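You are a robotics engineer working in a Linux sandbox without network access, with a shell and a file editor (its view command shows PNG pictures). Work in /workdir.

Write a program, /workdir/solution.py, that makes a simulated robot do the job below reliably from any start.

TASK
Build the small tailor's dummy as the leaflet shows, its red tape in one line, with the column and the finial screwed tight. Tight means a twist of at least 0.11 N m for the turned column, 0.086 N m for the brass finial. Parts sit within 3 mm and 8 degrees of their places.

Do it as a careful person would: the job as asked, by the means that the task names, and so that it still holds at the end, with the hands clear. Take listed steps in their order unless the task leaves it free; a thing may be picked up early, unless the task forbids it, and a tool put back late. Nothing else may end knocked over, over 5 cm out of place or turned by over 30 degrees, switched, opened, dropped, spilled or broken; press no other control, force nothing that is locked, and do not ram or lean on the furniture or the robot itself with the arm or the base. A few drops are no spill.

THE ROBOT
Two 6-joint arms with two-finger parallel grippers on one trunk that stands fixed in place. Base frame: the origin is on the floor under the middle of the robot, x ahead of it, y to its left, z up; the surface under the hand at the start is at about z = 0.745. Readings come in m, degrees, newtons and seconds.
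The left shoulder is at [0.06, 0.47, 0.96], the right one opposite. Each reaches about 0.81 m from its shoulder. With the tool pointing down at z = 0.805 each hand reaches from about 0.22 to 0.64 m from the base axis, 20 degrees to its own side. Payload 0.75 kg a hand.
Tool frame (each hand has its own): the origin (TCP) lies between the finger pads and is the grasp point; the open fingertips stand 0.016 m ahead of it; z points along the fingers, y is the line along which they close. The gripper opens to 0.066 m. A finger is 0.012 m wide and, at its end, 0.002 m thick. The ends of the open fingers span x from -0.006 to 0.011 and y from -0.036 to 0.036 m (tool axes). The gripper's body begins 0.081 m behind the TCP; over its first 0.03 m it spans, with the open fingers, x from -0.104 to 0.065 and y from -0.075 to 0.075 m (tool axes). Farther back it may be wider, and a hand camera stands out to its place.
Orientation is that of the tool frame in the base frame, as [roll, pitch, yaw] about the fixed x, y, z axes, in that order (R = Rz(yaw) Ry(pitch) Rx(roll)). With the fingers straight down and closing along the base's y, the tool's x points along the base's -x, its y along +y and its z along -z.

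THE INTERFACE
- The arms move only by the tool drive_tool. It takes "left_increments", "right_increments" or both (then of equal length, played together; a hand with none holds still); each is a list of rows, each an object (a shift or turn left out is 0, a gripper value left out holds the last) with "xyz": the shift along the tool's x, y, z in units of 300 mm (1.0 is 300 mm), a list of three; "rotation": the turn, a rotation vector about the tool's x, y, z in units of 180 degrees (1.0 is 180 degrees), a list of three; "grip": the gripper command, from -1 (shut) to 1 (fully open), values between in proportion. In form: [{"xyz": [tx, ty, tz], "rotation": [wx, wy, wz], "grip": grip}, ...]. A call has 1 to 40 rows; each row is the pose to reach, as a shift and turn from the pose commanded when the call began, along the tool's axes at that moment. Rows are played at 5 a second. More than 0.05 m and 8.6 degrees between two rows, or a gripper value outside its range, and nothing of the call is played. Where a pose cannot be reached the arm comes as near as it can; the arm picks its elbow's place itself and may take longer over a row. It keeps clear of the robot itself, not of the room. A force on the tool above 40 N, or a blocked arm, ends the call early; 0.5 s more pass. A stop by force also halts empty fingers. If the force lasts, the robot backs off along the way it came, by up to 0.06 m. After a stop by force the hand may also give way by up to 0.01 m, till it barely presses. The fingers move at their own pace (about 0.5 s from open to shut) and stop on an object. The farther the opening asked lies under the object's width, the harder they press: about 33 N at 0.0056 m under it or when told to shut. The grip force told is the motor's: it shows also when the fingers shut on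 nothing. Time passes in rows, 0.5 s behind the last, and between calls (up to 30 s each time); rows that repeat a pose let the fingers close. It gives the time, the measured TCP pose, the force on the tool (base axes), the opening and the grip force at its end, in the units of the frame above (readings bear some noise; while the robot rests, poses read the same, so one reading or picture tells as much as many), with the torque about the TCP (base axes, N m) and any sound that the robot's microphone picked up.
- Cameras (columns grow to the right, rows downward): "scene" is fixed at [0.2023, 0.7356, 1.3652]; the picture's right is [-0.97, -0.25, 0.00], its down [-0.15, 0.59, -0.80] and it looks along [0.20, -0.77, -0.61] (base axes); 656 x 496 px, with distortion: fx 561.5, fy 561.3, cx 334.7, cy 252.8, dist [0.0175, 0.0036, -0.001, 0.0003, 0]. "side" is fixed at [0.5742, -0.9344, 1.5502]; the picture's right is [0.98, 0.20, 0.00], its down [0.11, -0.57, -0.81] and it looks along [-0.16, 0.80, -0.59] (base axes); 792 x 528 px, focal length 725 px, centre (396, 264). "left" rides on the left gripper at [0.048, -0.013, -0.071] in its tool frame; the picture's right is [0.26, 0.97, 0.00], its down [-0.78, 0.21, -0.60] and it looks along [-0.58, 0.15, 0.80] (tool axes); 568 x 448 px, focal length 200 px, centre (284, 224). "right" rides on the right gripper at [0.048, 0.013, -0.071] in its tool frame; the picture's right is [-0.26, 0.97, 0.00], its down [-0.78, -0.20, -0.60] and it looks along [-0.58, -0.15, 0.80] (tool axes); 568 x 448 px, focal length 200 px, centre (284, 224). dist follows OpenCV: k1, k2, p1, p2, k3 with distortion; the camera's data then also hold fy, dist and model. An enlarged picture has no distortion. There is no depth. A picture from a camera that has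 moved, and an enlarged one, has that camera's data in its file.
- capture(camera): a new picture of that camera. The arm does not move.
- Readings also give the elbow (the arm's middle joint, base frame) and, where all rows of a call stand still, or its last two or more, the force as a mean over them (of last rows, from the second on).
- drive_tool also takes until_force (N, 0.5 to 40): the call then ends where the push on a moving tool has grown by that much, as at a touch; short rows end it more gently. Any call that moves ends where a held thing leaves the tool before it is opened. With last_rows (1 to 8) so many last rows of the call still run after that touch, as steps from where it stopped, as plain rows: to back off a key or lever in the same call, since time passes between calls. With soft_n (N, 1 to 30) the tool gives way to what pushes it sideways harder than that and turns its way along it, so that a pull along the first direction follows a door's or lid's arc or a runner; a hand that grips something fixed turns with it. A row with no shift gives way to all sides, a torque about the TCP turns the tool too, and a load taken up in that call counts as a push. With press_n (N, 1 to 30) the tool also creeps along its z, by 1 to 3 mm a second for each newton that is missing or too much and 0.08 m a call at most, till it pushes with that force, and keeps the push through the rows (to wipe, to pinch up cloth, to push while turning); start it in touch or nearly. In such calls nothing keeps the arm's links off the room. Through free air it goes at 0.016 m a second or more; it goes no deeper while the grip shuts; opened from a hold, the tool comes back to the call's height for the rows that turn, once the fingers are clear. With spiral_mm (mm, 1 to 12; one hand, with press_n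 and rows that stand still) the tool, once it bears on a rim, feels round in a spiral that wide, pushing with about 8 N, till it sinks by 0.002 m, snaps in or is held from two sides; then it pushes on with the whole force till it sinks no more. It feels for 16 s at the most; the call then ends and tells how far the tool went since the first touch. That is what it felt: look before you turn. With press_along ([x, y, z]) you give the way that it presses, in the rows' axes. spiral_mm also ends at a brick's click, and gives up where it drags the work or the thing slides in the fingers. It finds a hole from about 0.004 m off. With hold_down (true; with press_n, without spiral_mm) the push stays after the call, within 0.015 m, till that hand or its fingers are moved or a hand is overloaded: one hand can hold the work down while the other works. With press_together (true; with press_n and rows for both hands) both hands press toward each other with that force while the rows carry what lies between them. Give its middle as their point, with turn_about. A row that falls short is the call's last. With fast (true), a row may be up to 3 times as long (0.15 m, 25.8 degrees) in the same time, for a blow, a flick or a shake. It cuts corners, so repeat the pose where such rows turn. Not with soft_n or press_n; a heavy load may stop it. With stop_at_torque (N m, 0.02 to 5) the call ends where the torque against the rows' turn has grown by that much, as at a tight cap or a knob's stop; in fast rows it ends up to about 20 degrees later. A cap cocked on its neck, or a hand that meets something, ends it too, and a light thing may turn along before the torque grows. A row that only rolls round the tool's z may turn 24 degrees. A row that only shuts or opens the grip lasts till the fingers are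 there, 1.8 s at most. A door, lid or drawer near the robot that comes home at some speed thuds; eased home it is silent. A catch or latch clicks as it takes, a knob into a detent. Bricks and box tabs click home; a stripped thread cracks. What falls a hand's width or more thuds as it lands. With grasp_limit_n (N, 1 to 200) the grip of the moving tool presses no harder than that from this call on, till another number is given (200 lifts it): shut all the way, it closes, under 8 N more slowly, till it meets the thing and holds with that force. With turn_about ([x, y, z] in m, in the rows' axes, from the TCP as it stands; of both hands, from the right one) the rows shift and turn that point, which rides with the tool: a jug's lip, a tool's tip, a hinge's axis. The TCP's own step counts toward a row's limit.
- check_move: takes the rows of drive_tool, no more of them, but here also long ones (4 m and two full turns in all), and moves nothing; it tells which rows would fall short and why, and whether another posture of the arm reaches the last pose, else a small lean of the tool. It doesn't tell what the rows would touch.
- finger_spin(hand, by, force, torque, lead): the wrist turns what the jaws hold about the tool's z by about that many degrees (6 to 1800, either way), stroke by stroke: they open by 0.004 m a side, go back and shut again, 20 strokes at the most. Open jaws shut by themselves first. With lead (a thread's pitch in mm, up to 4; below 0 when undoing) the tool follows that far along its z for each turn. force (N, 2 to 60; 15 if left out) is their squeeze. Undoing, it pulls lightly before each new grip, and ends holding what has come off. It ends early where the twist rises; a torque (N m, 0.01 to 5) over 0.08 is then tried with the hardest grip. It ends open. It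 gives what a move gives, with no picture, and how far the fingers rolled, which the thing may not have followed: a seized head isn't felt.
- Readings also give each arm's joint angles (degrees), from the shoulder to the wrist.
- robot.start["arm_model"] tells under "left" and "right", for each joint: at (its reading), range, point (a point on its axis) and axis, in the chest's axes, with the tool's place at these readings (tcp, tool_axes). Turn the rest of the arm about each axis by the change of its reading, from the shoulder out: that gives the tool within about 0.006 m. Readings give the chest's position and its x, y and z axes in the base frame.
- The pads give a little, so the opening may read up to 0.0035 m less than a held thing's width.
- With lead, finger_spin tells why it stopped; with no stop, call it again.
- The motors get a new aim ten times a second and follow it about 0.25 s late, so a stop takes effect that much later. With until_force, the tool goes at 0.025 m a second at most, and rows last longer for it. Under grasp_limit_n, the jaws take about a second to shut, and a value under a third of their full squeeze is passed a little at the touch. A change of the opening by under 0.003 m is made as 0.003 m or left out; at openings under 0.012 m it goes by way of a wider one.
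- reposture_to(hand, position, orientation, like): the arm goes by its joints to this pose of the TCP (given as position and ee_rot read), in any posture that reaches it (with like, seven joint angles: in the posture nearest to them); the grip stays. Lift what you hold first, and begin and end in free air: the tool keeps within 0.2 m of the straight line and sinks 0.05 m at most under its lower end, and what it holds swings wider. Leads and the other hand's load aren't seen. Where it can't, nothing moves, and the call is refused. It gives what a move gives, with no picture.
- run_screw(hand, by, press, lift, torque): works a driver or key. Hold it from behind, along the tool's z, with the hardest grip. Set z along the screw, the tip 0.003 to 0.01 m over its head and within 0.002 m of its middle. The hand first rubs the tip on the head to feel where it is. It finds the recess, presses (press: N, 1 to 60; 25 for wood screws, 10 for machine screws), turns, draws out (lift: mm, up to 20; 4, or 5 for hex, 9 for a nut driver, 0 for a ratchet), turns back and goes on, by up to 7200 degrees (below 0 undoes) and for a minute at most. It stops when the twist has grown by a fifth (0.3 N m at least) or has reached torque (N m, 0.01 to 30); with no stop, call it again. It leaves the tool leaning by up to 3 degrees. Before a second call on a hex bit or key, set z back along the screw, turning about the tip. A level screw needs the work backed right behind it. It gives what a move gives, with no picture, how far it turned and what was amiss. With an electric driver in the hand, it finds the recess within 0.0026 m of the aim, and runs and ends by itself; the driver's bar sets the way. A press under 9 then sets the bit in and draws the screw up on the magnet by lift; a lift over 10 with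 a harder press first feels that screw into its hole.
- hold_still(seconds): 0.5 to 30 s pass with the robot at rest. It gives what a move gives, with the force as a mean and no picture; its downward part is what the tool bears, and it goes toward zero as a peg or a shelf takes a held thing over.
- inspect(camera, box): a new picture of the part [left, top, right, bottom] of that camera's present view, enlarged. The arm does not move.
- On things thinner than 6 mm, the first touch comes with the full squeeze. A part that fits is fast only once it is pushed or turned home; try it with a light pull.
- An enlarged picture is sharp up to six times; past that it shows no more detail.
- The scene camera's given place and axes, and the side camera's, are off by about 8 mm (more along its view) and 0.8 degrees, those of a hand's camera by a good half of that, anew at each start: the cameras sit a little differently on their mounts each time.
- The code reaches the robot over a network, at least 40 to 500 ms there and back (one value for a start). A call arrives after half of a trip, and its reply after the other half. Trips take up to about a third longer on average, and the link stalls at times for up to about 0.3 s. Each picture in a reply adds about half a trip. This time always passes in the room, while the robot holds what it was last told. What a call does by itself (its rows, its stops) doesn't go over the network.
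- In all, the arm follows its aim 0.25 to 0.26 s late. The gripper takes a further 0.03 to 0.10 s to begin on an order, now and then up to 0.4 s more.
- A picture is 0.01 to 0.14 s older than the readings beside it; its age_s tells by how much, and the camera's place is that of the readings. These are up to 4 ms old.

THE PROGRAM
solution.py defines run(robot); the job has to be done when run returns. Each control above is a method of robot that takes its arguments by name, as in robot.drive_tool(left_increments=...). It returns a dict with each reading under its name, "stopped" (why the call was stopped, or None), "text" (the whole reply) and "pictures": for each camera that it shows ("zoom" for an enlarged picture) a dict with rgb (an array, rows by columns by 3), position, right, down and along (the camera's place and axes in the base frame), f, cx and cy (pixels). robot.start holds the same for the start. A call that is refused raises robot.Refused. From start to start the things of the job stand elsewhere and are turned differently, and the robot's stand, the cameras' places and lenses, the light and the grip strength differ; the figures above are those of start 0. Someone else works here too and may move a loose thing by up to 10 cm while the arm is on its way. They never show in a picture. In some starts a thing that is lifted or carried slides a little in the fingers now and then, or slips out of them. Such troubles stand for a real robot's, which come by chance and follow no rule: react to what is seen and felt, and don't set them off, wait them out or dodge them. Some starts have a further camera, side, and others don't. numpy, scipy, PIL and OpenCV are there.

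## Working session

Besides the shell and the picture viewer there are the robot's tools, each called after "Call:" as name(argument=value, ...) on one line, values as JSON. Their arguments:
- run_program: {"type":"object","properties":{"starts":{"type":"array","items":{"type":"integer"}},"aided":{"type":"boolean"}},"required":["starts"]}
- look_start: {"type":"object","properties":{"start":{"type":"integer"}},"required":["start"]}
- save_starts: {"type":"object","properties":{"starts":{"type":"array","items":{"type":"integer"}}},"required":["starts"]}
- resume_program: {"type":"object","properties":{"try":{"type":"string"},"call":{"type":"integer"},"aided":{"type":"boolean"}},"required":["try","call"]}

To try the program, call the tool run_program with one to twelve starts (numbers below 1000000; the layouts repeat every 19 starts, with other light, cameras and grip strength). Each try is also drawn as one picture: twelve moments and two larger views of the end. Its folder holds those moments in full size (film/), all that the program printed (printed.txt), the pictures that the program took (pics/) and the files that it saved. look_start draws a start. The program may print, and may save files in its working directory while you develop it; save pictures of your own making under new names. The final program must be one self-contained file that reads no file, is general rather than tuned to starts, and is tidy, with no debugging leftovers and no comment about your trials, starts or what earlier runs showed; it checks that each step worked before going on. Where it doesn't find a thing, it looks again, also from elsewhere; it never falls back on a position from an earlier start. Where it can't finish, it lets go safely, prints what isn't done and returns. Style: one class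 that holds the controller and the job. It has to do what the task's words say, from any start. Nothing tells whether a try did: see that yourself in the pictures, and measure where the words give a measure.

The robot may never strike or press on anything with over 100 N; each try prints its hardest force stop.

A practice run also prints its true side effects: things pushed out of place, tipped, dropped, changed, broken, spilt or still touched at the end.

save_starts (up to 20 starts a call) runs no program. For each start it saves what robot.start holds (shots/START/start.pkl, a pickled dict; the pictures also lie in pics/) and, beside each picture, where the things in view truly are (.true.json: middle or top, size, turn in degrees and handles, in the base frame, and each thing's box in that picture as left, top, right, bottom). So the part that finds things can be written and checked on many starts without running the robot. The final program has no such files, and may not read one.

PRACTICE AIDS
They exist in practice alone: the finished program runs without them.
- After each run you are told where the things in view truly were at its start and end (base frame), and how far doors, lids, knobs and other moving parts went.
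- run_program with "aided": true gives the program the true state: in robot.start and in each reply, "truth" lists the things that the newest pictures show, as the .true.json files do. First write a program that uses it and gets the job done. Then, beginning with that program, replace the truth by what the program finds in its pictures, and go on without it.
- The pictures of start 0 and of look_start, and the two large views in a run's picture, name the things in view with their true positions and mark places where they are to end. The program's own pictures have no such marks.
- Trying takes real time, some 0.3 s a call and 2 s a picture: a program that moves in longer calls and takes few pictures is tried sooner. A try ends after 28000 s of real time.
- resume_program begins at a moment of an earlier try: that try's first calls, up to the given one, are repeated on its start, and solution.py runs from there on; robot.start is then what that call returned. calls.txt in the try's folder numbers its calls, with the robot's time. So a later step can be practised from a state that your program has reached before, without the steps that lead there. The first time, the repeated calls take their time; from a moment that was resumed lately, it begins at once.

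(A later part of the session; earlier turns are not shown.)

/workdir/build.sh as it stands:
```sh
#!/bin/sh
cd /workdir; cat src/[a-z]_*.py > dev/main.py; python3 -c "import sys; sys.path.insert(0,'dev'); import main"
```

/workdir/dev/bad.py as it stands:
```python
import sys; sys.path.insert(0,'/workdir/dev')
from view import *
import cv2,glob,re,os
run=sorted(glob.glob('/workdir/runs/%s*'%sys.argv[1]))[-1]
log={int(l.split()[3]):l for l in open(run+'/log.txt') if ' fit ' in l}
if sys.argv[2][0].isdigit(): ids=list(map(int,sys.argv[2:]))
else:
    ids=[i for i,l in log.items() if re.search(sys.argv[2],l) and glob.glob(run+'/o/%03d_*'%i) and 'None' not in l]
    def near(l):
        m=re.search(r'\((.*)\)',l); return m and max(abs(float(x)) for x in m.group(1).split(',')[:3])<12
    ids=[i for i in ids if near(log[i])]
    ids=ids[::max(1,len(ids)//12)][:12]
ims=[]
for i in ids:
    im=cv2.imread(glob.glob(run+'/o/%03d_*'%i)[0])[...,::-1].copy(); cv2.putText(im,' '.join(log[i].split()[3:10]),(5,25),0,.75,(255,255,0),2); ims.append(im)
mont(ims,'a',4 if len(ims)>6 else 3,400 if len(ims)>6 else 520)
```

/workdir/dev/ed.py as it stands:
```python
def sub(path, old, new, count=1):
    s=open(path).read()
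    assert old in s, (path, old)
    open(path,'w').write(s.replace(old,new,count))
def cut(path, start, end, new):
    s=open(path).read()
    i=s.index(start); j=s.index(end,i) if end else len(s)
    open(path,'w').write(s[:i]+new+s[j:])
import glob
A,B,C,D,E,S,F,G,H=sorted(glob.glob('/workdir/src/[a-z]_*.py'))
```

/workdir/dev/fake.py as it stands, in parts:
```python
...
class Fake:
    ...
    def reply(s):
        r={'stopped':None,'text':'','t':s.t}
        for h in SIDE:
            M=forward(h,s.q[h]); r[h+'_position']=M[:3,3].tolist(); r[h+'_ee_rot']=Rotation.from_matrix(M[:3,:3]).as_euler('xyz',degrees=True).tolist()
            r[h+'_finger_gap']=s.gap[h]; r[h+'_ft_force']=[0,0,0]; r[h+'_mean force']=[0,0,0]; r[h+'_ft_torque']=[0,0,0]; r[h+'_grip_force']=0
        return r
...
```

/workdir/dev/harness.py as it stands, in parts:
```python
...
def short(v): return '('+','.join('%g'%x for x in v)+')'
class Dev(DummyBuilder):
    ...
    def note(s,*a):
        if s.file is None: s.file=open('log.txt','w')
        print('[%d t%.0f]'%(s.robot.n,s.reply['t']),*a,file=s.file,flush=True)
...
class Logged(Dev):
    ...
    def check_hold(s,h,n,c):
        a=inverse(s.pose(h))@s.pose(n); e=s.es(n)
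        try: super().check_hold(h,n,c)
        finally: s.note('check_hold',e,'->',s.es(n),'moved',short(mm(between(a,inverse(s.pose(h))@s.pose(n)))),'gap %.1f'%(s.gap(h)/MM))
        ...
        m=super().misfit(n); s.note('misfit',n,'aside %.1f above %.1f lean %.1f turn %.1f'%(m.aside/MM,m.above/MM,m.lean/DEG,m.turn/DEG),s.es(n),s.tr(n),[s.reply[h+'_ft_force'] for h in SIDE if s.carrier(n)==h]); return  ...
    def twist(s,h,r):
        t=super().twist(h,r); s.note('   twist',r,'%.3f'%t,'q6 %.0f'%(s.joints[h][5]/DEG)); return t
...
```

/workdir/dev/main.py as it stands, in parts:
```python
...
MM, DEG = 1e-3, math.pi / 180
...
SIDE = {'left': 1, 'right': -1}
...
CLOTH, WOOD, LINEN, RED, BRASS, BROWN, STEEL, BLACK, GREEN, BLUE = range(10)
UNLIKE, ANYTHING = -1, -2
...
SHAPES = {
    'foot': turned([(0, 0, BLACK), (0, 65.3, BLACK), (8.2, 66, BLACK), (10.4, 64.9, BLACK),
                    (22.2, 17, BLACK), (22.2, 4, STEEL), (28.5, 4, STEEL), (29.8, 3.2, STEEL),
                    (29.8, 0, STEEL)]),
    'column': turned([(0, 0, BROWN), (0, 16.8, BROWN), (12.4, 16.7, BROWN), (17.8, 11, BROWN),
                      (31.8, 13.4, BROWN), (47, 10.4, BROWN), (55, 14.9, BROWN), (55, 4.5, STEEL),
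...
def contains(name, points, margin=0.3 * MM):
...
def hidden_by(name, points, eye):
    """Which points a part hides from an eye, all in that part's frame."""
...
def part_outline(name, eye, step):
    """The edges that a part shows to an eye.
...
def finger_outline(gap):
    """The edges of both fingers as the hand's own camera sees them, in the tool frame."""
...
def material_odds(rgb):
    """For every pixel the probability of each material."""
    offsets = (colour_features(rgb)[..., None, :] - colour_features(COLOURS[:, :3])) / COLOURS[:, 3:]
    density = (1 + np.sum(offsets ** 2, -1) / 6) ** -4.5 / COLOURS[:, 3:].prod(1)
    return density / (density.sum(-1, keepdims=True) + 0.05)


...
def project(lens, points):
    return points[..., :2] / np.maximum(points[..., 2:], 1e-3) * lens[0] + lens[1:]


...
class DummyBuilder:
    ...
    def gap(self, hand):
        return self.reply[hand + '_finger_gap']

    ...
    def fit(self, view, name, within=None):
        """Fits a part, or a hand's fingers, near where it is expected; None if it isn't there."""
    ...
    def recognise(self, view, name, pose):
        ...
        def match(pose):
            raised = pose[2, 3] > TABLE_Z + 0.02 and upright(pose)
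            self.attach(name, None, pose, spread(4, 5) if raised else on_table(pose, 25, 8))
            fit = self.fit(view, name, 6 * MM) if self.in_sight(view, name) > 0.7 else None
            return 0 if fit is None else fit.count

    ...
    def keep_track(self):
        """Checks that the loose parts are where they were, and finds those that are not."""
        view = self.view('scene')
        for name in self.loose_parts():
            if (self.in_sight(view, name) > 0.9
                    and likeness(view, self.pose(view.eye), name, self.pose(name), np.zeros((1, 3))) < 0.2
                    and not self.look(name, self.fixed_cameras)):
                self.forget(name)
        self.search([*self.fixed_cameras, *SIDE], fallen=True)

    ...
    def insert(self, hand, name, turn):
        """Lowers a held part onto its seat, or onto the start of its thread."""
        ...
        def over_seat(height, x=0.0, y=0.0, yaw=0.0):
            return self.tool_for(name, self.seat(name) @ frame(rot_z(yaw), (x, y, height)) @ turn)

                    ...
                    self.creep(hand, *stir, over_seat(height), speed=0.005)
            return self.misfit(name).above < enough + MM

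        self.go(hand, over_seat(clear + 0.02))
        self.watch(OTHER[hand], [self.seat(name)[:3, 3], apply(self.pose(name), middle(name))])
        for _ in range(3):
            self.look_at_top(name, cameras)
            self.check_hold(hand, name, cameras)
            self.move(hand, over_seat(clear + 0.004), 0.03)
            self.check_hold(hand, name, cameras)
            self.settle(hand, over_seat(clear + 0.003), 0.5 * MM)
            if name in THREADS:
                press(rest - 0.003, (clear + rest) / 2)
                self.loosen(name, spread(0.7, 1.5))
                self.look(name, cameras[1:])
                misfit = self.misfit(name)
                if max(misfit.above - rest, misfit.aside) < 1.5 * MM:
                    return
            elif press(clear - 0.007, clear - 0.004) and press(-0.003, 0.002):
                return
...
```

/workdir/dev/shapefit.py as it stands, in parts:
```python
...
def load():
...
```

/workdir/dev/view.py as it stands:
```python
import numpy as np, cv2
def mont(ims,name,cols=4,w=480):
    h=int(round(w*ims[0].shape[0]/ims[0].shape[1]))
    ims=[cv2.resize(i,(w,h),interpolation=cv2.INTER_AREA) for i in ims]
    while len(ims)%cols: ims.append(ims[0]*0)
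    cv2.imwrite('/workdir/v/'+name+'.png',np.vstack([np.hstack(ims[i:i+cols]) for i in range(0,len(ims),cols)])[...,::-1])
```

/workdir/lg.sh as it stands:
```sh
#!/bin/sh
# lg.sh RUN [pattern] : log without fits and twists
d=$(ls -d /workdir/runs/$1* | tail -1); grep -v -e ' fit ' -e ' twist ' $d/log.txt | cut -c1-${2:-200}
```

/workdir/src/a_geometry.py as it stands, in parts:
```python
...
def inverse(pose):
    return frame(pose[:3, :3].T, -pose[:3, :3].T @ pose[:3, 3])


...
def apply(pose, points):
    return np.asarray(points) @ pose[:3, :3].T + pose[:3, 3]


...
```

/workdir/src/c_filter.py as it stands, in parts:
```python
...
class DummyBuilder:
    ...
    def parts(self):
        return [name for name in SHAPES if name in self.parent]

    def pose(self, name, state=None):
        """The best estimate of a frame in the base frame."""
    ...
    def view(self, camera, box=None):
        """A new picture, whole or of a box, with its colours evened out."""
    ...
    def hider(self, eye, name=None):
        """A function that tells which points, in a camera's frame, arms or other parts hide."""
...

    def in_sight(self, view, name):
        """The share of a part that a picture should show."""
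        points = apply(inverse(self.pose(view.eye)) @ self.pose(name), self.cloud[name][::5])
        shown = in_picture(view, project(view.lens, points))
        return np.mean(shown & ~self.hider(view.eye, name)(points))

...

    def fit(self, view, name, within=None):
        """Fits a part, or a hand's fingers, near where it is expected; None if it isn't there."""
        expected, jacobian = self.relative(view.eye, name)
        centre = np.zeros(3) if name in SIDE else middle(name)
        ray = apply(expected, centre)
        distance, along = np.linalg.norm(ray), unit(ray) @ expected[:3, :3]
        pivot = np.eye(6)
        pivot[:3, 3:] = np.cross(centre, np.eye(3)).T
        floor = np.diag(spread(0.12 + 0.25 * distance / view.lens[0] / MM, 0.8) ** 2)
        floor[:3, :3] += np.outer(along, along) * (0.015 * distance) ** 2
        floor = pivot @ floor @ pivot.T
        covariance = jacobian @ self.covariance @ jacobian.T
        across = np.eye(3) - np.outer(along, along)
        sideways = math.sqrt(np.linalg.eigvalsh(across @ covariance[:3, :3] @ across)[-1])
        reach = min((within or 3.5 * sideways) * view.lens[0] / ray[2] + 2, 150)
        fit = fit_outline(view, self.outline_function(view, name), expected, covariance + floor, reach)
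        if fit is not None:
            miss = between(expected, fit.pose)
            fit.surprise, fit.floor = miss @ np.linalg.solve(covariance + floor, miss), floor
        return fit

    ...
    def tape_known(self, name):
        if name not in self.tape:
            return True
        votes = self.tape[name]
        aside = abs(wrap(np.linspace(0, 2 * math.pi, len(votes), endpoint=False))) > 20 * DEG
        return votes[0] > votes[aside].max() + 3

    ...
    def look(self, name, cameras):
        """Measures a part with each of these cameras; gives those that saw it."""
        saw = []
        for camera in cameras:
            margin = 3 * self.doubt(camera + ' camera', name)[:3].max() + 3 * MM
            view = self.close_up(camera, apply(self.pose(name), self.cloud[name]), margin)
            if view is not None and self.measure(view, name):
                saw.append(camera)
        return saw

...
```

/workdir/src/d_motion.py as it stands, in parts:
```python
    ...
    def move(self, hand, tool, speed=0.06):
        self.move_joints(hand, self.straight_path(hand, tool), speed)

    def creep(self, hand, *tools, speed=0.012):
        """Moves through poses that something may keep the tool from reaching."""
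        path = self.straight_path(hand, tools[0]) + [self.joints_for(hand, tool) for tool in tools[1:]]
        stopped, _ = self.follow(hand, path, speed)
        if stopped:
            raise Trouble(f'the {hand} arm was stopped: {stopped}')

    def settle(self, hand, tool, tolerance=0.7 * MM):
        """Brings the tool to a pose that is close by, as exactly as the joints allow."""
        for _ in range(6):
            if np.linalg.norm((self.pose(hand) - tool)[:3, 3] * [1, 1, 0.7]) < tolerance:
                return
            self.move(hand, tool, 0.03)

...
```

View /workdir/v/a.png

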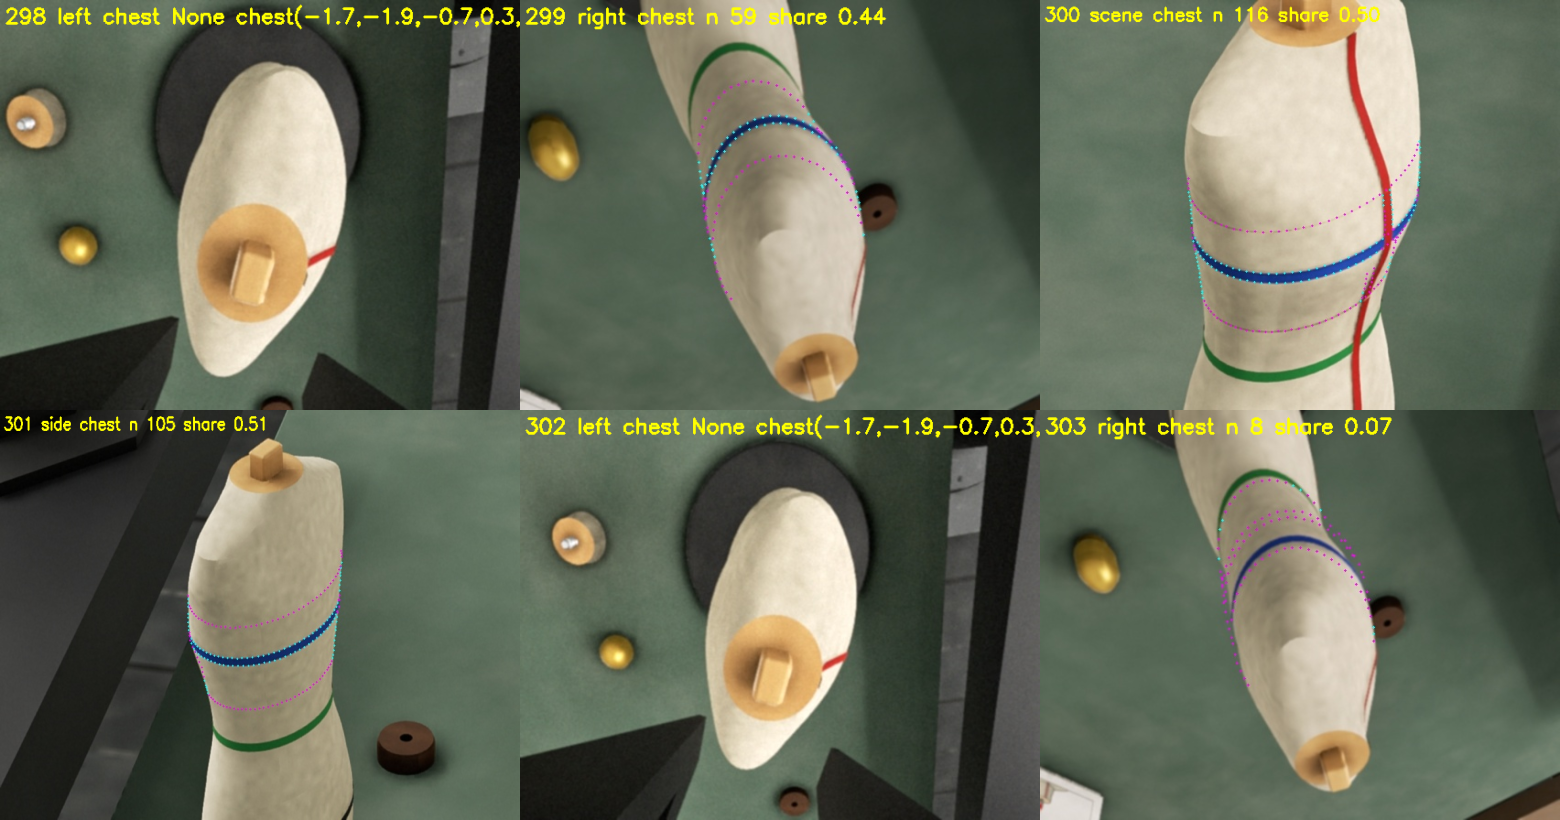

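```bash
cd /workdir; python3 - <<'E'
import sys; sys.path.insert(0,'dev')
from ed import *
cut(C,"    def in_sight(","    def fit(",'''    def in_sight(self, camera, name):
        """The share of a part that a camera should see."""
        eye = camera + ' camera'
        points = apply(inverse(self.pose(eye)) @ self.pose(name), self.cloud[name][::3])
        pixels = project(self.lens[camera], points)
        shown = np.all((pixels > 0) & (pixels < self.size[camera]), 1)
        return np.mean(shown & ~self.hider(eye, name)(points))

    def outline_function(self, view, name):
        """Gives for a pose in the camera's frame the edges that should be in sight."""
        if name in SIDE:
            return lambda pose: finger_outline(self.gap(name))
        hidden = self.hider(view.eye, name)
        alike = {other: inverse(self.pose(other)) @ self.pose(view.eye) for other in self.parts()
                 if other != name and SHAPES[name].taped and SHAPES[other].taped}

        def outline_at(pose):
            eye = inverse(pose)[:3, 3]
            outline = part_outline(name, eye, max(7 * np.linalg.norm(eye) / view.lens[0], MM))
            points = apply(pose, outline[:, :3])
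            unseen = hidden(points) | (outline[:, 9] == RED) & (not self.tape_known(name))
            for other, camera in alike.items():
                local = apply(camera, points)
                in_front = hidden_by(other, local, 2 * local - camera[:3, 3])
                unseen |= contains(other, local, -1.5 * MM) | in_front & (outline[:, 10] == UNLIKE)
            return outline[~unseen]
        return outline_at

''')
sub(C,'''        for camera in cameras:
            margin =''','''        for camera in [camera for camera in cameras if self.in_sight(camera, name) > 0.15]:
            margin =''')
sub(S,"self.in_sight(view, name) > 0.7","self.in_sight(view.camera, name) > 0.7")
sub(S,"self.in_sight(view, name) > 0.9","self.in_sight('scene', name) > 0.9")
E
./build.sh; ./lg.sh 028_start2 175 | grep -v -e check_hold -e found -e watch | uniq | head -90
```

```text
[113 t90] survey foot(-1.3,-0.2,-0.1,0,0) column(-0.4,0.2,-0.2,0.8,0.7) collar(-0.7,0.4,0,0,0) hip(0.2,-0.1,0.5,0,0) waist(-1.2,0.5,-0,0.4,0) chest(-0.3,0.1,0.5,-0.3,0) should
[113 t90] survey neck(-0.7,0.3,0,0.6,0)* leaflet (-1,3,1) cpu 37
[114 t90] take left 0 foot(-1.3,-0.2,-0.1,0,0) foot [0.443, 0.102, 0.76] yaw -55.0 tilt 0
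[130 t111] held gap 7.0 foot(-1.4,-0.3,-0.1,0,0) foot [0.443, 0.102, 0.76] yaw -55.0 tilt 0
[137 t119] slid foot(-3,1.1,-0.1,0,0) foot [0.38, 0.159, 0.76] yaw -62.0 tilt 0
[138 t119] take right -42 column(-1.6,1.5,-0.2,0.9,0.7) column [0.462, -0.066, 0.761] yaw -113.0 tilt 93
[154 t139] held gap 8.3 column(-2.4,1.4,-0.2,-45.4,0.7) column [0.463, -0.066, 0.761] yaw -67.0 tilt 93
[158 t140] put column [0.31 0.04 0.74]
[176 t179] put done column(-4.1,0.5,-0,0,0.1) column [0.316, 0.04, 0.785] yaw -94.0 tilt 0
[265 t322] take right -15 neck(-4,1,0,0.3,0.1) neck [0.538, -0.114, 0.764] yaw 116.0 tilt 0
[282 t340] held gap 28.5 neck(-4,1.9,0,1,0.1) neck [0.538, -0.115, 0.764] yaw 115.0 tilt 0
[289 t342] put neck [0.25 0.08 0.74]
[302 t357] put done neck(-4.3,1.1,-0,0.5,0) neck [0.255, 0.078, 0.764] yaw -174.0 tilt 0
[305 t357] forget hip(16.8,-57,0.5,-4.9,0) keep_track
[320 t379] ADD column
[320 t379] misfit column aside 134.7 above -22.2 lean 0.1 turn 0.0 column(-4.3,1,-0,0,0.1) column [0.316, 0.04, 0.785] yaw -94.0 tilt 0 []
[320 t379] take left 0 column(-4.3,1,-0,0,0.1) column [0.316, 0.04, 0.785] yaw -94.0 tilt 0
[332 t392] held gap 28.2 column(-5.2,1.1,-1,0,-0.9) column [0.317, 0.04, 0.786] yaw -95.0 tilt 1
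[361 t422] misfit column aside 0.3 above 4.8 lean 0.4 turn 0.0 column(-5.4,1.4,-1,0,0.4) column [0.38, 0.159, 0.813] yaw 52.0 tilt 0 [[-0.4, -0.2, 9.9]]
[364 t422] misfit column aside 0.2 above 4.8 lean 0.2 turn 0.0 column(-5.2,1,-1,0,0.2) column [0.38, 0.159, 0.813] yaw 52.0 tilt 0 [[-0.4, -0.2, 9.9]]
[396 t464] regrip column(-5.3,0.9,-1,0,0.1) column [0.38, 0.159, 0.812] yaw 125.0 tilt 0 foot [0.38, 0.159, 0.76] yaw -62.0 tilt 0
[396 t464] misfit column aside 0.2 above 3.7 lean 0.1 turn 0.0 column(-5.3,0.9,-1,0,0.1) column [0.38, 0.159, 0.812] yaw 125.0 tilt 0 []
[428 t506] regrip column(-5.2,1,-1.1,0,0.1) column [0.38, 0.159, 0.811] yaw -179.0 tilt 0 foot [0.38, 0.159, 0.76] yaw -62.0 tilt 0
[428 t506] misfit column aside 0.2 above 2.6 lean 0.1 turn 0.0 column(-5.2,1,-1.1,0,0.1) column [0.38, 0.159, 0.811] yaw -179.0 tilt 0 []
[457 t544] regrip column(-4.6,1.1,-1.2,0,0.2) column [0.38, 0.159, 0.81] yaw -122.0 tilt 0 foot [0.38, 0.159, 0.76] yaw -63.0 tilt 0
[457 t544] misfit column aside 0.6 above 1.5 lean 0.2 turn 0.0 column(-4.6,1.1,-1.2,0,0.2) column [0.38, 0.159, 0.81] yaw -122.0 tilt 0 []
[488 t583] regrip column(-4.8,0.6,-0.1,0,0.2) column [0.38, 0.16, 0.808] yaw -65.0 tilt 0 foot [0.38, 0.16, 0.76] yaw -63.0 tilt 0
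[488 t583] misfit column aside 0.6 above 0.7 lean 0.2 turn 0.0 column(-4.8,0.6,-0.1,0,0.2) column [0.38, 0.16, 0.808] yaw -65.0 tilt 0 []
[527 t615] misfit column aside 0.1 above -0.5 lean 0.2 turn 0.0 column(-4.9,0.9,-1.2,0,0.2) column [0.38, 0.16, 0.808] yaw 60.0 tilt 0 []
[527 t615] added column(-4.8,0.7,-0.6,0,0.2) column [0.38, 0.16, 0.808] yaw 60.0 tilt 0
[528 t615] ADD collar
[528 t615] misfit collar aside 130.0 above -77.3 lean 0.0 turn 0.0 collar(-4.9,1.6,0,0,0) collar [0.352, 0.286, 0.75] yaw 114.0 tilt 0 []
[528 t615] take left 0 collar(-4.9,1.6,0,0,0) collar [0.352, 0.286, 0.75] yaw 114.0 tilt 0
[543 t636] held gap 39.2 collar(-5.1,1.4,-0,0,0) collar [0.352, 0.286, 0.75] yaw 114.0 tilt 0
[585 t667] misfit collar aside 0.2 above 16.5 lean 0.1 turn 0.0 collar(-4.6,0.2,2.8,0,-0.9) collar [0.38, 0.16, 0.841] yaw 113.0 tilt 1 [[0.5, -0.7, -0.4]]
[586 t670] misfit collar aside 0.8 above 2.3 lean 0.2 turn 0.0 collar(-4,0.8,2.7,0,-0.8) collar [0.38, 0.159, 0.827] yaw 113.0 tilt 1 [[-2.1, 3.0, 12.3]]
[587 t677] misfit collar aside 1.3 above 2.3 lean 0.3 turn 0.0 collar(-4.6,0.7,2.6,0,0.3) collar [0.381, 0.159, 0.827] yaw 113.0 tilt 0 [[-2.3, 2.9, -1.0]]
[588 t685] misfit collar aside 1.3 above 2.1 lean 0.4 turn 0.0 collar(-4.5,0.7,2.4,0,0.4) collar [0.381, 0.159, 0.827] yaw 113.0 tilt 0 [[1.5, -0.8, 2.1]]
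[598 t688] misfit collar aside 0.6 above -0.2 lean 1.6 turn 0.0 collar(-4.8,1.4,0.1,0,1.6) collar [0.381, 0.159, 0.827] yaw 113.0 tilt 0 []
[598 t688] added collar(-5.5,1.4,0.3,0,0.3) collar [0.381, 0.159, 0.827] yaw 113.0 tilt 0
[599 t688] ADD hip
[599 t688] misfit hip aside 343.3 above -87.3 lean 0.0 turn 0.0 hip(-4,1.8,0.5,0,0) hip [0.437, -0.18, 0.772] yaw 110.0 tilt 0 []
[613 t713] take right -42 hip(-4,1.8,0.5,0,0) hip [0.437, -0.18, 0.772] yaw 110.0 tilt 0
[627 t736] held gap 12.2 hip(-4.9,1.9,-0.5,0,0.1) hip [0.438, -0.18, 0.773] yaw 110.0 tilt 0
[661 t768] misfit hip aside 1.8 above 13.9 lean 0.3 turn 0.0 hip(-5.6,1.5,-0.8,0.3,0.3) hip [0.383, 0.16, 0.875] yaw -117.0 tilt 0 [[-1.4, -5.1, 4.7]]
[662 t775] misfit hip aside 1.3 above 13.2 lean 0.4 turn 0.0 hip(-5.9,2.1,-0.5,0.3,0.4) hip [0.382, 0.159, 0.874] yaw -117.0 tilt 0 [[-3.3, -5.4, 5.1]]
[663 t783] misfit hip aside 0.9 above 8.7 lean 0.1 turn 0.0 hip(-5.4,1.1,0,0.7,0.1) hip [0.381, 0.159, 0.869] yaw -117.0 tilt 0 [[-2.7, -3.0, -1.1]]
[664 t785] misfit hip aside 1.3 above -0.7 lean 0.2 turn 0.0 hip(-6.2,2.1,-0.4,0.5,0.2) hip [0.382, 0.159, 0.86] yaw -117.0 tilt 0 [[-0.4, -0.8, 0.8]]
[678 t788] misfit hip aside 0.7 above -1.1 lean 0.1 turn 0.0 hip(-5.4,1.7,-0.8,0.6,0.1) hip [0.382, 0.159, 0.86] yaw -117.0 tilt 0 []
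[678 t788] added hip(-5.4,1,0.3,0.6,0.3) hip [0.382, 0.159, 0.86] yaw -117.0 tilt 0
[679 t788] ADD waist
[679 t788] misfit waist aside 267.8 above -132.8 lean 0.0 turn 130.1 waist(-5.6,1.6,-0,0.5,0) waist [0.364, 0.426, 0.77] yaw 113.0 tilt 0 []
[679 t788] take left 0 waist(-5.6,1.6,-0,0.5,0) waist [0.364, 0.426, 0.77] yaw 113.0 tilt 0
[697 t814] held gap 11.8 waist(-7.6,0.5,-0,0.5,0) waist [0.366, 0.427, 0.77] yaw 113.0 tilt 0
[727 t846] misfit waist aside 0.4 above 2.8 lean 0.3 turn 0.1 waist(-5.3,0.6,0.4,0.7,0.3) waist [0.382, 0.159, 0.905] yaw -117.0 tilt 0 [[-0.3, -0.9, 1.0]]
[728 t848] misfit waist aside 0.7 above -0.2 lean 0.1 turn 0.0 waist(-4.9,1.4,0.3,0.6,0.1) waist [0.382, 0.159, 0.902] yaw -117.0 tilt 0 [[-0.7, -0.3, 8.3]]
[738 t852] misfit waist aside 0.4 above -0.0 lean 0.1 turn 0.1 waist(-5.1,1.3,0.5,0.4,0.1) waist [0.382, 0.159, 0.902] yaw -117.0 tilt 0 []
[738 t852] added waist(-5.4,1.3,0.6,0.4,0.3) waist [0.382, 0.159, 0.902] yaw -117.0 tilt 0
[739 t852] ADD chest
[739 t852] misfit chest aside 280.6 above -172.6 lean 0.0 turn 33.6 chest(-3.8,1.2,0.5,-0.2,0) chest [0.345, -0.117, 0.768] yaw -150.0 tilt 0 []
[739 t852] take left -30 chest(-3.8,1.2,0.5,-0.2,0) chest [0.345, -0.117, 0.768] yaw -150.0 tilt 0
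[757 t879] held gap 23.0 chest(-4.8,1.2,-0.5,-0.2,0) chest [0.346, -0.117, 0.769] yaw -150.0 tilt 0
[788 t909] misfit chest aside 3.5 above 9.8 lean 1.1 turn 0.1 chest(-3.8,0.9,0.4,0.2,0.1) chest [0.38, 0.159, 0.95] yaw -117.0 tilt 1 [[-1.7, 2.3, 8.9]]
[789 t916] misfit chest aside 0.4 above 4.7 lean 0.2 turn 0.1 chest(-4.3,1,0.5,0.3,0.2) chest [0.378, 0.161, 0.945] yaw -117.0 tilt 0 [[0.1, 0.1, -2.4]]
[790 t918] misfit chest aside 2.0 above 0.5 lean 0.5 turn 0.0 chest(-4.7,0.7,0.2,0.4,0.5) chest [0.38, 0.16, 0.941] yaw -117.0 tilt 0 [[-2.3, 0.5, 7.4]]
[800 t921] misfit chest aside 0.2 above -0.1 lean 0.1 turn 0.2 chest(-4.1,1.7,-0.5,0.5,0.1) chest [0.378, 0.16, 0.941] yaw -117.0 tilt 0 []
[800 t921] added chest(-4.3,1.8,-0.5,0.5,0.1) chest [0.378, 0.16, 0.941] yaw -117.0 tilt 0
[801 t921] ADD shoulder
[801 t921] misfit shoulder aside 296.4 above -209.1 lean 0.0 turn 43.7 shoulder(-6,2.1,0.5,0.3,0) shoulder [0.558, 0.395, 0.771] yaw -73.0 tilt 0 []
[801 t921] take left 0 shoulder(-6,2.1,0.5,0.3,0) shoulder [0.558, 0.395, 0.771] yaw -73.0 tilt 0
[822 t951] held gap 7.8 shoulder(-5,2.2,-0.5,0.2,0.1) shoulder [0.557, 0.395, 0.772] yaw -73.0 tilt 0
[850 t979] misfit shoulder aside 2.0 above 10.0 lean 0.7 turn 0.1 shoulder(-5.1,1.3,-0.4,0.7,-0.3) shoulder [0.381, 0.159, 0.991] yaw -117.0 tilt 1 [[1.4, -1.8, 3.5]]
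[851 t986] misfit shoulder aside 2.3 above 9.9 lean 1.3 turn 0.2 shoulder(-5.1,1.4,-0.5,0.4,0.3) shoulder [0.381, 0.159, 0.991] yaw -117.0 tilt 1 [[-1.9, 2.3, 5.1]]
[852 t994] misfit shoulder aside 1.5 above 10.1 lean 0.9 turn 0.2 shoulder(-4.7,1.7,-0.4,0.4,-0.1) shoulder [0.38, 0.159, 0.991] yaw -117.0 tilt 1 [[-2.2, 0.2, -1.6]]
[873 t1010] misfit shoulder aside 1.8 above 9.7 lean 0.6 turn 0.0 shoulder(-5.1,0.7,0.3,0.1,-0.4) shoulder [0.381, 0.16, 0.99] yaw -117.0 tilt 1 [[0.6, -0.9, 8.5]]
[874 t1017] misfit shoulder aside 1.0 above 3.7 lean 0.1 turn 0.4 shoulder(-5.6,1.1,0.3,-0.3,0.1) shoulder [0.38, 0.159, 0.984] yaw -117.0 tilt 0 [[-2.4, 2.0, -1.5]]
[875 t1019] misfit shoulder aside 0.9 above 0.3 lean 0.4 turn 0.3 shoulder(-4.7,1.4,-0.1,-0.2,0.4) shoulder [0.379, 0.159, 0.981] yaw -117.0 tilt 0 [[1.6, -2.0, 2.5]]
[885 t1022] recover Trouble('the chest is not where it was') look_at_top:1605 < verify:1735 < add:1764 < build:1780
[893 t1037] ADD shoulder
[893 t1037] misfit shoulder aside 0.0 above 0.0 lean 0.1 turn 0.3 shoulder(-4.6,1.2,-0.4,-0.2,0.1) shoulder [0.379, 0.16, 0.981] yaw -117.0 tilt 0 []
[897 t1037] recover Trouble('the chest is not where it was') look_at_top:1605 < verify:1735 < add:1747 < build:1780
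[899 t1037] ADD shoulder
[899 t1037] misfit shoulder aside 0.0 above 0.0 lean 0.1 turn 0.3 shoulder(-4.6,1.2,-0.4,-0.2,0.1) shoulder [0.379, 0.16, 0.981] yaw -117.0 tilt 0 []
[903 t1037] recover Trouble('the chest is not where it was') look_at_top:1605 < verify:1735 < add:1747 < build:1780
[905 t1037] ADD shoulder
[905 t1037] misfit shoulder aside 0.0 above 0.0 lean 0.1 turn 0.3 shoulder(-4.6,1.2,-0.4,-0.2,0.1) shoulder [0.379, 0.16, 0.981] yaw -117.0 tilt 0 []
[909 t1037] recover Trouble('the chest is not where it was') look_at_top:1605 < verify:1735 < add:1747 < build:1780
[909 t1037] end cpu 101 hip -117 wai -117 che -117 sho -117 nec -174
```

```bash
cd /workdir; awk -F'[][ ]+' '($2>=154 && $2<=170) || ($2>=543 && $2<=585)' runs/028_start2/log.txt | cut -c1-170; grep check_hold runs/028_start*/log.txt | awk '{print $4,$8,$10}' | awk -F'[(), ]+' '{m=0; for(i=7;i<=12;i++) if ($i>m||-$i>m) m=($i>0?$i:-$i); if (m>1.5) print}'
```

```text
[154 t139] held gap 8.3 column(-2.4,1.4,-0.2,-45.4,0.7) column [0.463, -0.066, 0.761] yaw -67.0 tilt 93
[156 t140]      fit 109 right column n 6 share 0.29 sur 0.3 column(-1.7,2.1,-1.1,-41.3,0.7)
[157 t140]      fit 110 scene column n 105 share 0.81 sur 0.3 column(-0.7,2.1,-1.1,-41.3,0.7)
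[158 t140]      fit 111 side column n 105 share 1.00 sur 0.8 column(-1.2,2.8,-0.9,-42.9,0.8)
[158 t140] check_hold column(-2.6,2.4,-0.3,-41.4,0.8) -> column(-0.8,2.2,0.1,-42.7,0.4) moved (0.1,0.8,-0.1,-0.3,-0.3,0) gap 8.3
[158 t140] put column [0.31 0.04 0.74]
[162 t149]      fit 112 right column n 11 share 0.46 sur 0.0 column(-2.4,1.3,0.7,0,0.2)
[163 t149]      fit 113 scene column n 12 share 0.20 sur 0.2 column(-2.4,1.3,0.7,0,0.2)
[164 t149]      fit 114 side column n 51 share 0.96 sur 0.3 column(-2.4,1.3,0.7,0,0.2)
[165 t149]      fit 115 right column n 10 share 0.48 sur 0.6 column(-2.5,1.7,1.1,0,0.2)
[166 t149]      fit 116 scene column n 12 share 0.20 sur 0.1 column(-2.5,1.7,1.1,0,0.2)
[167 t149]      fit 117 side column n 50 share 0.94 sur 0.3 column(-2.5,1.7,1.1,0,0.2)
[167 t149] check_hold column(-3.1,0.2,-0.3,0,0.3) -> column(-2.4,1.7,1.5,0,0.2) moved (-0.1,0.1,0.5,0.2,-0.1,0) gap 8.3
[543 t636] held gap 39.2 collar(-5.1,1.4,-0,0,0) collar [0.352, 0.286, 0.75] yaw 114.0 tilt 0
[545 t638]      fit 223 left collar n 85 share 0.82 sur 0.7 collar(-5.1,1.9,-0.4,0,0.4)
[546 t638]      fit 224 scene collar n 26 share 0.47 sur 3.7 collar(-4.8,1.5,-0.7,0,1.6)
[547 t638]      fit 225 side collar None collar(-4.8,1.5,-0.7,0,1.6)
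[548 t638]      fit 226 left collar n 88 share 0.88 sur 0.0 collar(-4.6,1.4,-0.5,0,1.6)
[549 t638]      fit 227 scene collar n 29 share 0.50 sur 3.2 collar(-4.4,1.3,-0.9,0,1.8)
[550 t638]      fit 228 side collar None collar(-4.4,1.3,-0.9,0,1.8)
[550 t638] check_hold collar(-5.4,1.4,0.7,0,0.4) -> collar(-4.4,1.3,-0.9,0,1.8) moved (0.4,-0.5,-0.7,-0.6,1.5,0) gap 39.2
[557 t652] watch right True
[558 t652]      fit 229 left column None column(-4.8,0.7,-0.6,0,0.2)
[559 t652]      fit 230 right column n 58 share 0.70 sur 0.2 column(-4.8,0.7,-0.6,0,0.2)
[560 t652]      fit 231 scene column n 94 share 0.90 sur 0.2 column(-4.7,0.5,-0.6,0,0.2)
[561 t652]      fit 232 side column None column(-4.7,0.4,-0.7,0,0.2)
[562 t652]      fit 233 left collar n 90 share 0.87 sur 0.0 collar(-3.9,1.1,-0.2,0,-0.5)
[563 t652]      fit 234 right collar n 25 share 0.31 sur 3.2 collar(-3.9,1.1,-0.3,0,-0)
[564 t652]      fit 235 scene collar n 29 share 0.45 sur 4.5 collar(-3.9,1.1,-0.3,0,-0)
[565 t652]      fit 236 side collar None collar(-3.9,1.1,-0.3,0,-0)
[566 t652]      fit 237 left collar n 87 share 0.87 sur 0.0 collar(-4,1.2,-0.4,0,-0)
[567 t652]      fit 238 right collar n 28 share 0.33 sur 3.9 collar(-4,1.2,-0.3,0,0.6)
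[568 t652]      fit 239 scene collar n 31 share 0.46 sur 3.4 collar(-4,1.2,-0.3,0,0.6)
[569 t652]      fit 240 side collar None collar(-4,1.2,-0.3,0,0.6)
[569 t652] check_hold collar(-3.9,1.1,-0.1,0,-0.5) -> collar(-4,1.2,-0.3,0,0.6) moved (-0.1,0,0.1,1.1,0.4,0) gap 39.2
[571 t656]      fit 241 left collar n 92 share 0.88 sur 0.1 collar(-4.4,0.8,-0.3,0,-1.8)
[572 t656]      fit 242 right collar n 29 share 0.33 sur 2.6 collar(-4.4,0.9,-0.3,0,-1.6)
[573 t656]      fit 243 scene collar n 30 share 0.45 sur 4.3 collar(-4.4,0.9,-0.3,0,-1.6)
[574 t656]      fit 244 side collar None collar(-4.4,0.9,-0.3,0,-1.6)
[575 t656]      fit 245 left collar n 88 share 0.88 sur 0.0 collar(-4.5,1,-0.4,0,-1.6)
[576 t656]      fit 246 right collar n 28 share 0.31 sur 2.1 collar(-4.5,0.9,-0.4,0,-1.8)
[577 t656]      fit 247 scene collar n 31 share 0.46 sur 3.2 collar(-4.5,0.9,-0.4,0,-1.8)
[578 t656]      fit 248 side collar None collar(-4.5,0.9,-0.4,0,-1.8)
[578 t656] check_hold collar(-4.5,0.4,0,0,-1.7) -> collar(-4.5,0.9,-0.4,0,-1.8) moved (0,-0,-0,-0.2,-0.1,0.1) gap 39.2
[585 t667] misfit collar aside 0.2 above 16.5 lean 0.1 turn 0.0 collar(-4.6,0.2,2.8,0,-0.9) collar [0.38, 0.16, 0.841] yaw 113.0 tilt 1 [[0.5, -0.7, -0.4]]
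[585 t667] misfit collar aside 0.2 above 16.5 lean 0.1 turn 0.0 collar(-4.6,0.2,2.8,0,-0.9) collar [0.38, 0.16, 0.841] yaw 113.0 tilt 1 [[0.5, -0.7, -0.4]]
[585 t667] misfit collar aside 0.2 above 16.5 lean 0.1 turn 0.0 collar(-4.6,0.2,2.8,0,-0.9) collar [0.38, 0.16, 0.841] yaw 113.0 tilt 1 [[0.5, -0.7, -0.4]]
```

```bash
cd /workdir; python3 dev/bad.py 028_start2 224 234 235 236 109 113
```

```text
(no output)
```

View /workdir/v/a.png

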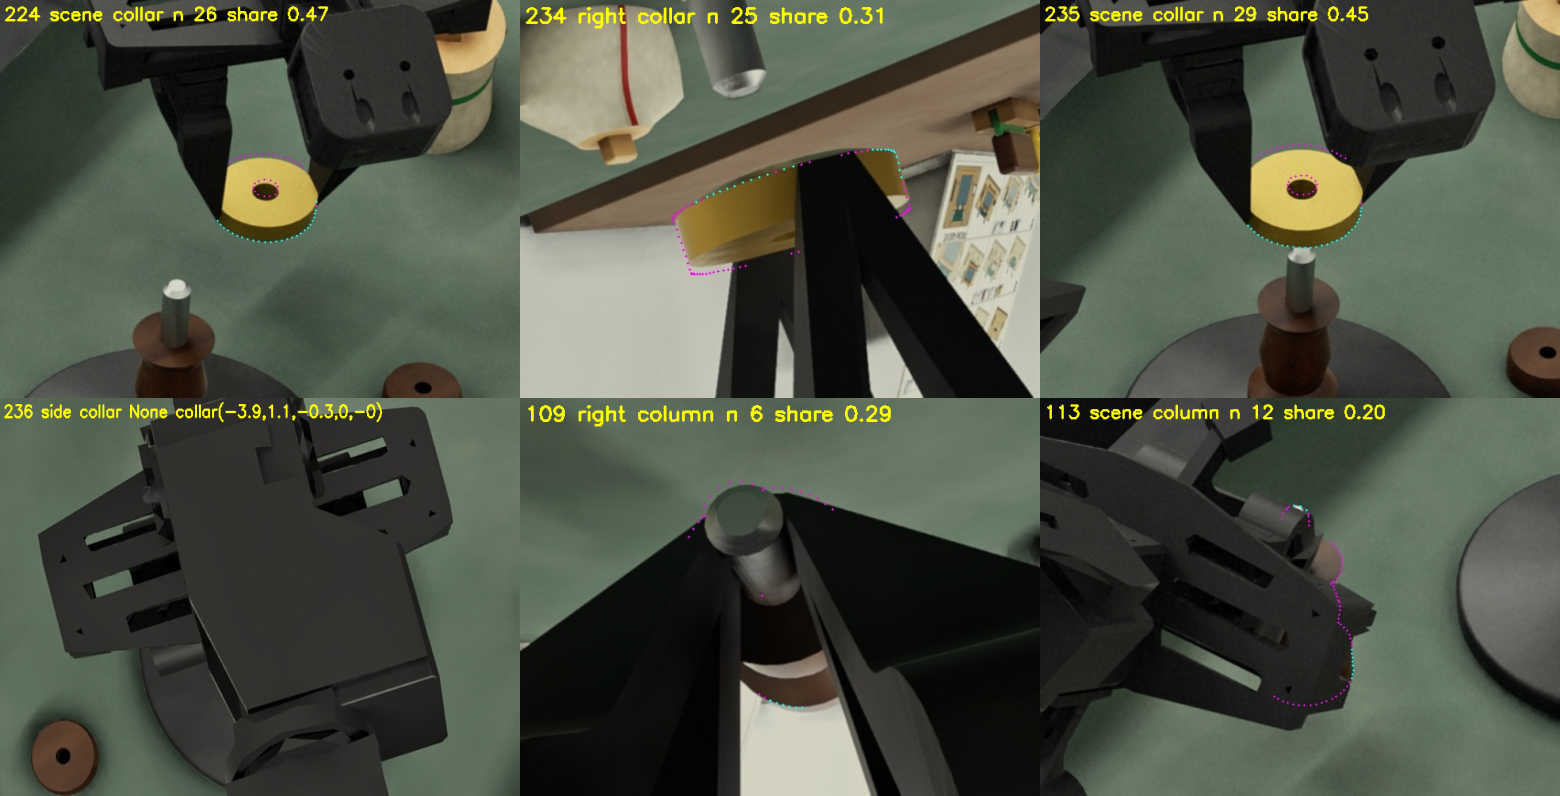

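```bash
cd /workdir; python3 - <<'E'
import json,glob,collections
S=collections.defaultdict(set)
for f in glob.glob('shots/*/pics/*.true.json'):
    for t in json.load(open(f))['things']: S[t['name']].add(tuple(t['size']))
for k,v in S.items():
    if len(v)<6: print(k,v)
E
grep 'fit .* collar n' runs/028_start2/log.txt | awk '{printf "%s:%s/%s/%s ", $4,$5,$8,$10} END {print ""}'; ls runs/028_start2/pics | sed -n '1,6p;$p'; ls runs/028_start2/pics | wc -l; sed -n 546p runs/028_start2/calls.txt
```

```text
dummy foot {(0.132, 0.132, 0.03)}
brass collar {(0.043, 0.043, 0.01)}
hip block {(0.087, 0.055, 0.055)}
waist block {(0.077, 0.05, 0.05)}
chest block {(0.082, 0.056, 0.047)}
shoulder block {(0.091, 0.054, 0.053)}
neck block {(0.033, 0.03, 0.038)}
neck disc {(0.032, 0.032, 0.01)}
turned column {(0.035, 0.035, 0.081)}
brass finial {(0.025, 0.025, 0.029)}
leaflet {(0.42, 0.193, 0.265)}
40:scene/21/0.27 41:scene/21/0.27 51:side/79/0.94 52:side/79/0.94 53:scene/14/0.18 56:left/56/0.89 81:left/50/0.72 217:left/107/0.85 218:scene/20/0.26 220:left/101/0.78 221:scene/22/0.29 223:left/85/0.82 224:scene/26/0.47 226:left/88/0.88 227:scene/29/0.50 233:left/90/0.87 234:right/25/0.31 235:scene/29/0.45 237:left/87/0.87 238:right/28/0.33 239:scene/31/0.46 241:left/92/0.88 242:right/29/0.33 243:scene/30/0.45 245:left/88/0.88 246:right/28/0.31 247:scene/31/0.46 253:left/94/0.82 254:right/46/0.43 255:scene/35/0.43 270:left/61/0.74 271:scene/41/0.93 285:left/15/0.62 
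000_left.json
000_left.png
000_right.json
000_right.png
000_scene.json
000_scene.png
968_zoom.png
832
546 638.6 s inspect
```

```bash
cd /workdir; python3 - <<'E'
import sys; sys.path.insert(0,'dev')
from main import *; from view import *; import glob
np.set_printoptions(precision=2,suppress=True,linewidth=170)
ims=[]
for i in (224,40,234):
    im=cv2.imread(glob.glob('runs/028_start2/o/%03d_*'%i)[0])[...,::-1].astype(np.float32)
    o=material_odds(im)
    if i==224: 
        for u,v in((300,245),(370,250),(335,290)): print(im[v,u],o[v,u])
    ims+=[im.astype(np.uint8),(np.dstack([o[...,WOOD],o[...,BRASS],o[...,LINEN]])*255).astype(np.uint8)]
mont(ims,'a',2,560)
E
```

```text
[219. 194. 101.] [0.   0.81 0.   0.   0.18 0.   0.   0.   0.   0.  ]
[204. 178.  85.] [0.   0.47 0.   0.   0.52 0.   0.   0.   0.   0.  ]
[65. 52. 10.] [0. 0. 0. 0. 1. 0. 0. 0. 0. 0.]
```

View /workdir/v/a.png

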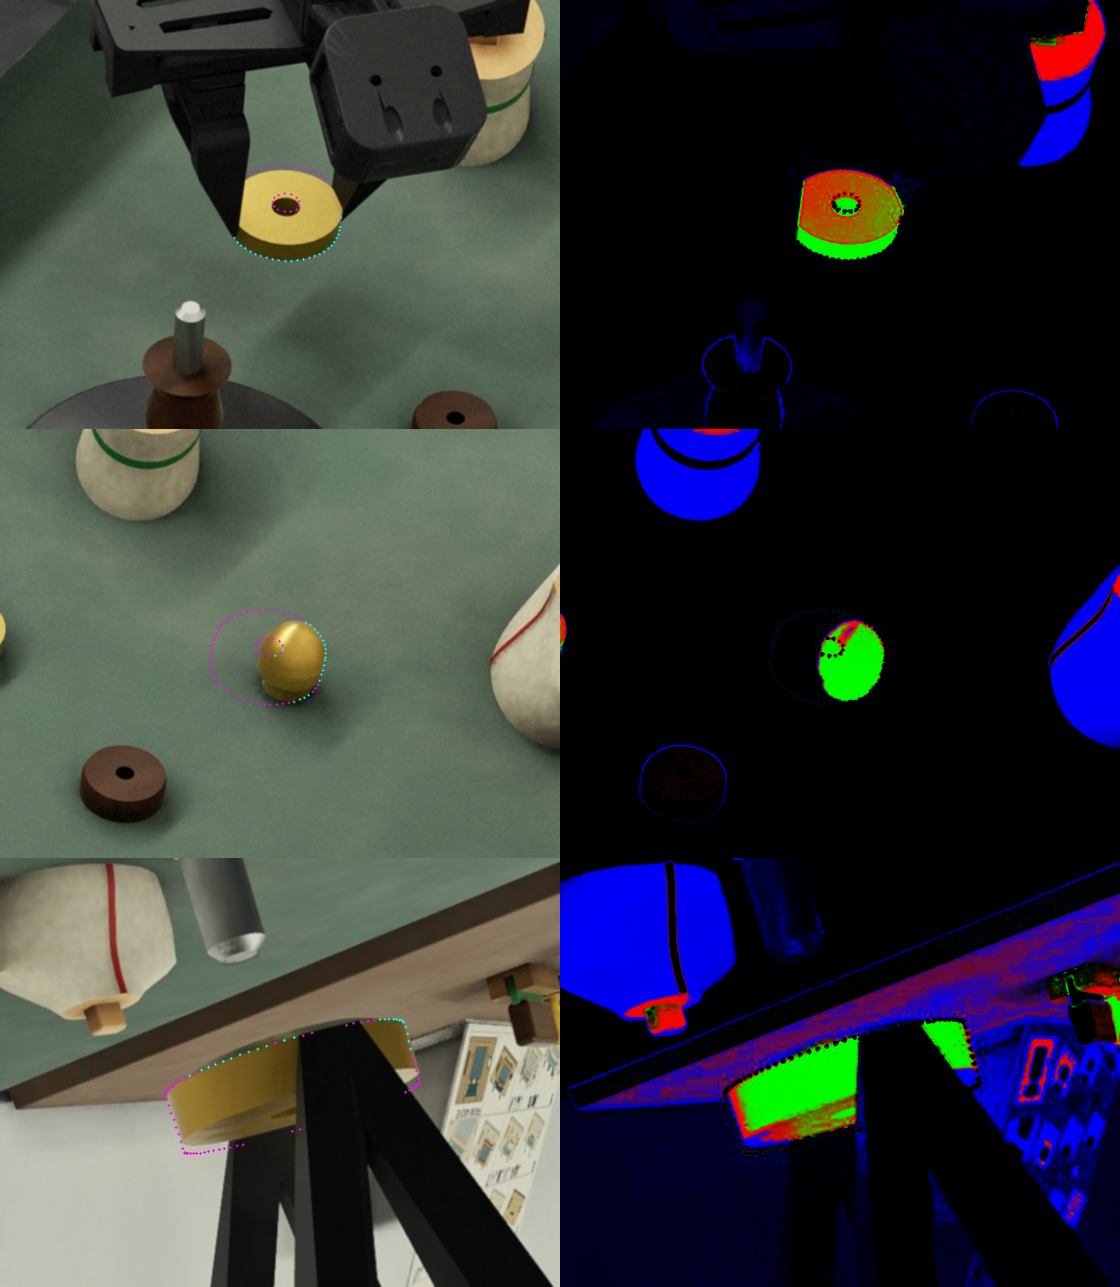

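```bash
cd /workdir; python3 - <<'E'
import sys; sys.path.insert(0,'dev')
from ed import *
sub(B,'''    """For every pixel the probability of each material."""''','''    """For every pixel the probability of each material; brass in a glare looks like wood."""''')
sub(B,'''    return density / (density.sum(-1, keepdims=True) + 0.05)
''','''    odds = density / (density.sum(-1, keepdims=True) + 0.05)
    odds[..., BRASS] += odds[..., WOOD]
    return odds
''')
sub(H,'''            self.move(hand, over_seat(clear + 0.004), 0.03)
            self.check_hold(hand, name, cameras)
            self.settle(hand, over_seat(clear + 0.003), 0.5 * MM)
''','''            self.move(hand, over_seat(clear + 0.007), 0.03)
            self.check_hold(hand, name, cameras)
            self.settle(hand, over_seat(clear + 0.005), 0.5 * MM)
            self.creep(hand, over_seat(clear + 0.001))
''')
sub('dev/harness.py',"    def twist(s,h,r):",'''    def creep(s,h,*t,**k):
        a=(s.pose(h)-t[-1])[:3,3]/MM; super().creep(h,*t,**k); s.note('creep',h,len(t),short(np.round(a,1)),'->',short(np.round((s.pose(h)-t[-1])[:3,3]/MM,1)),s.reply[h+'_ft_force'])
    def twist(s,h,r):''')
E
./build.sh
```

```text
(no output)
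```

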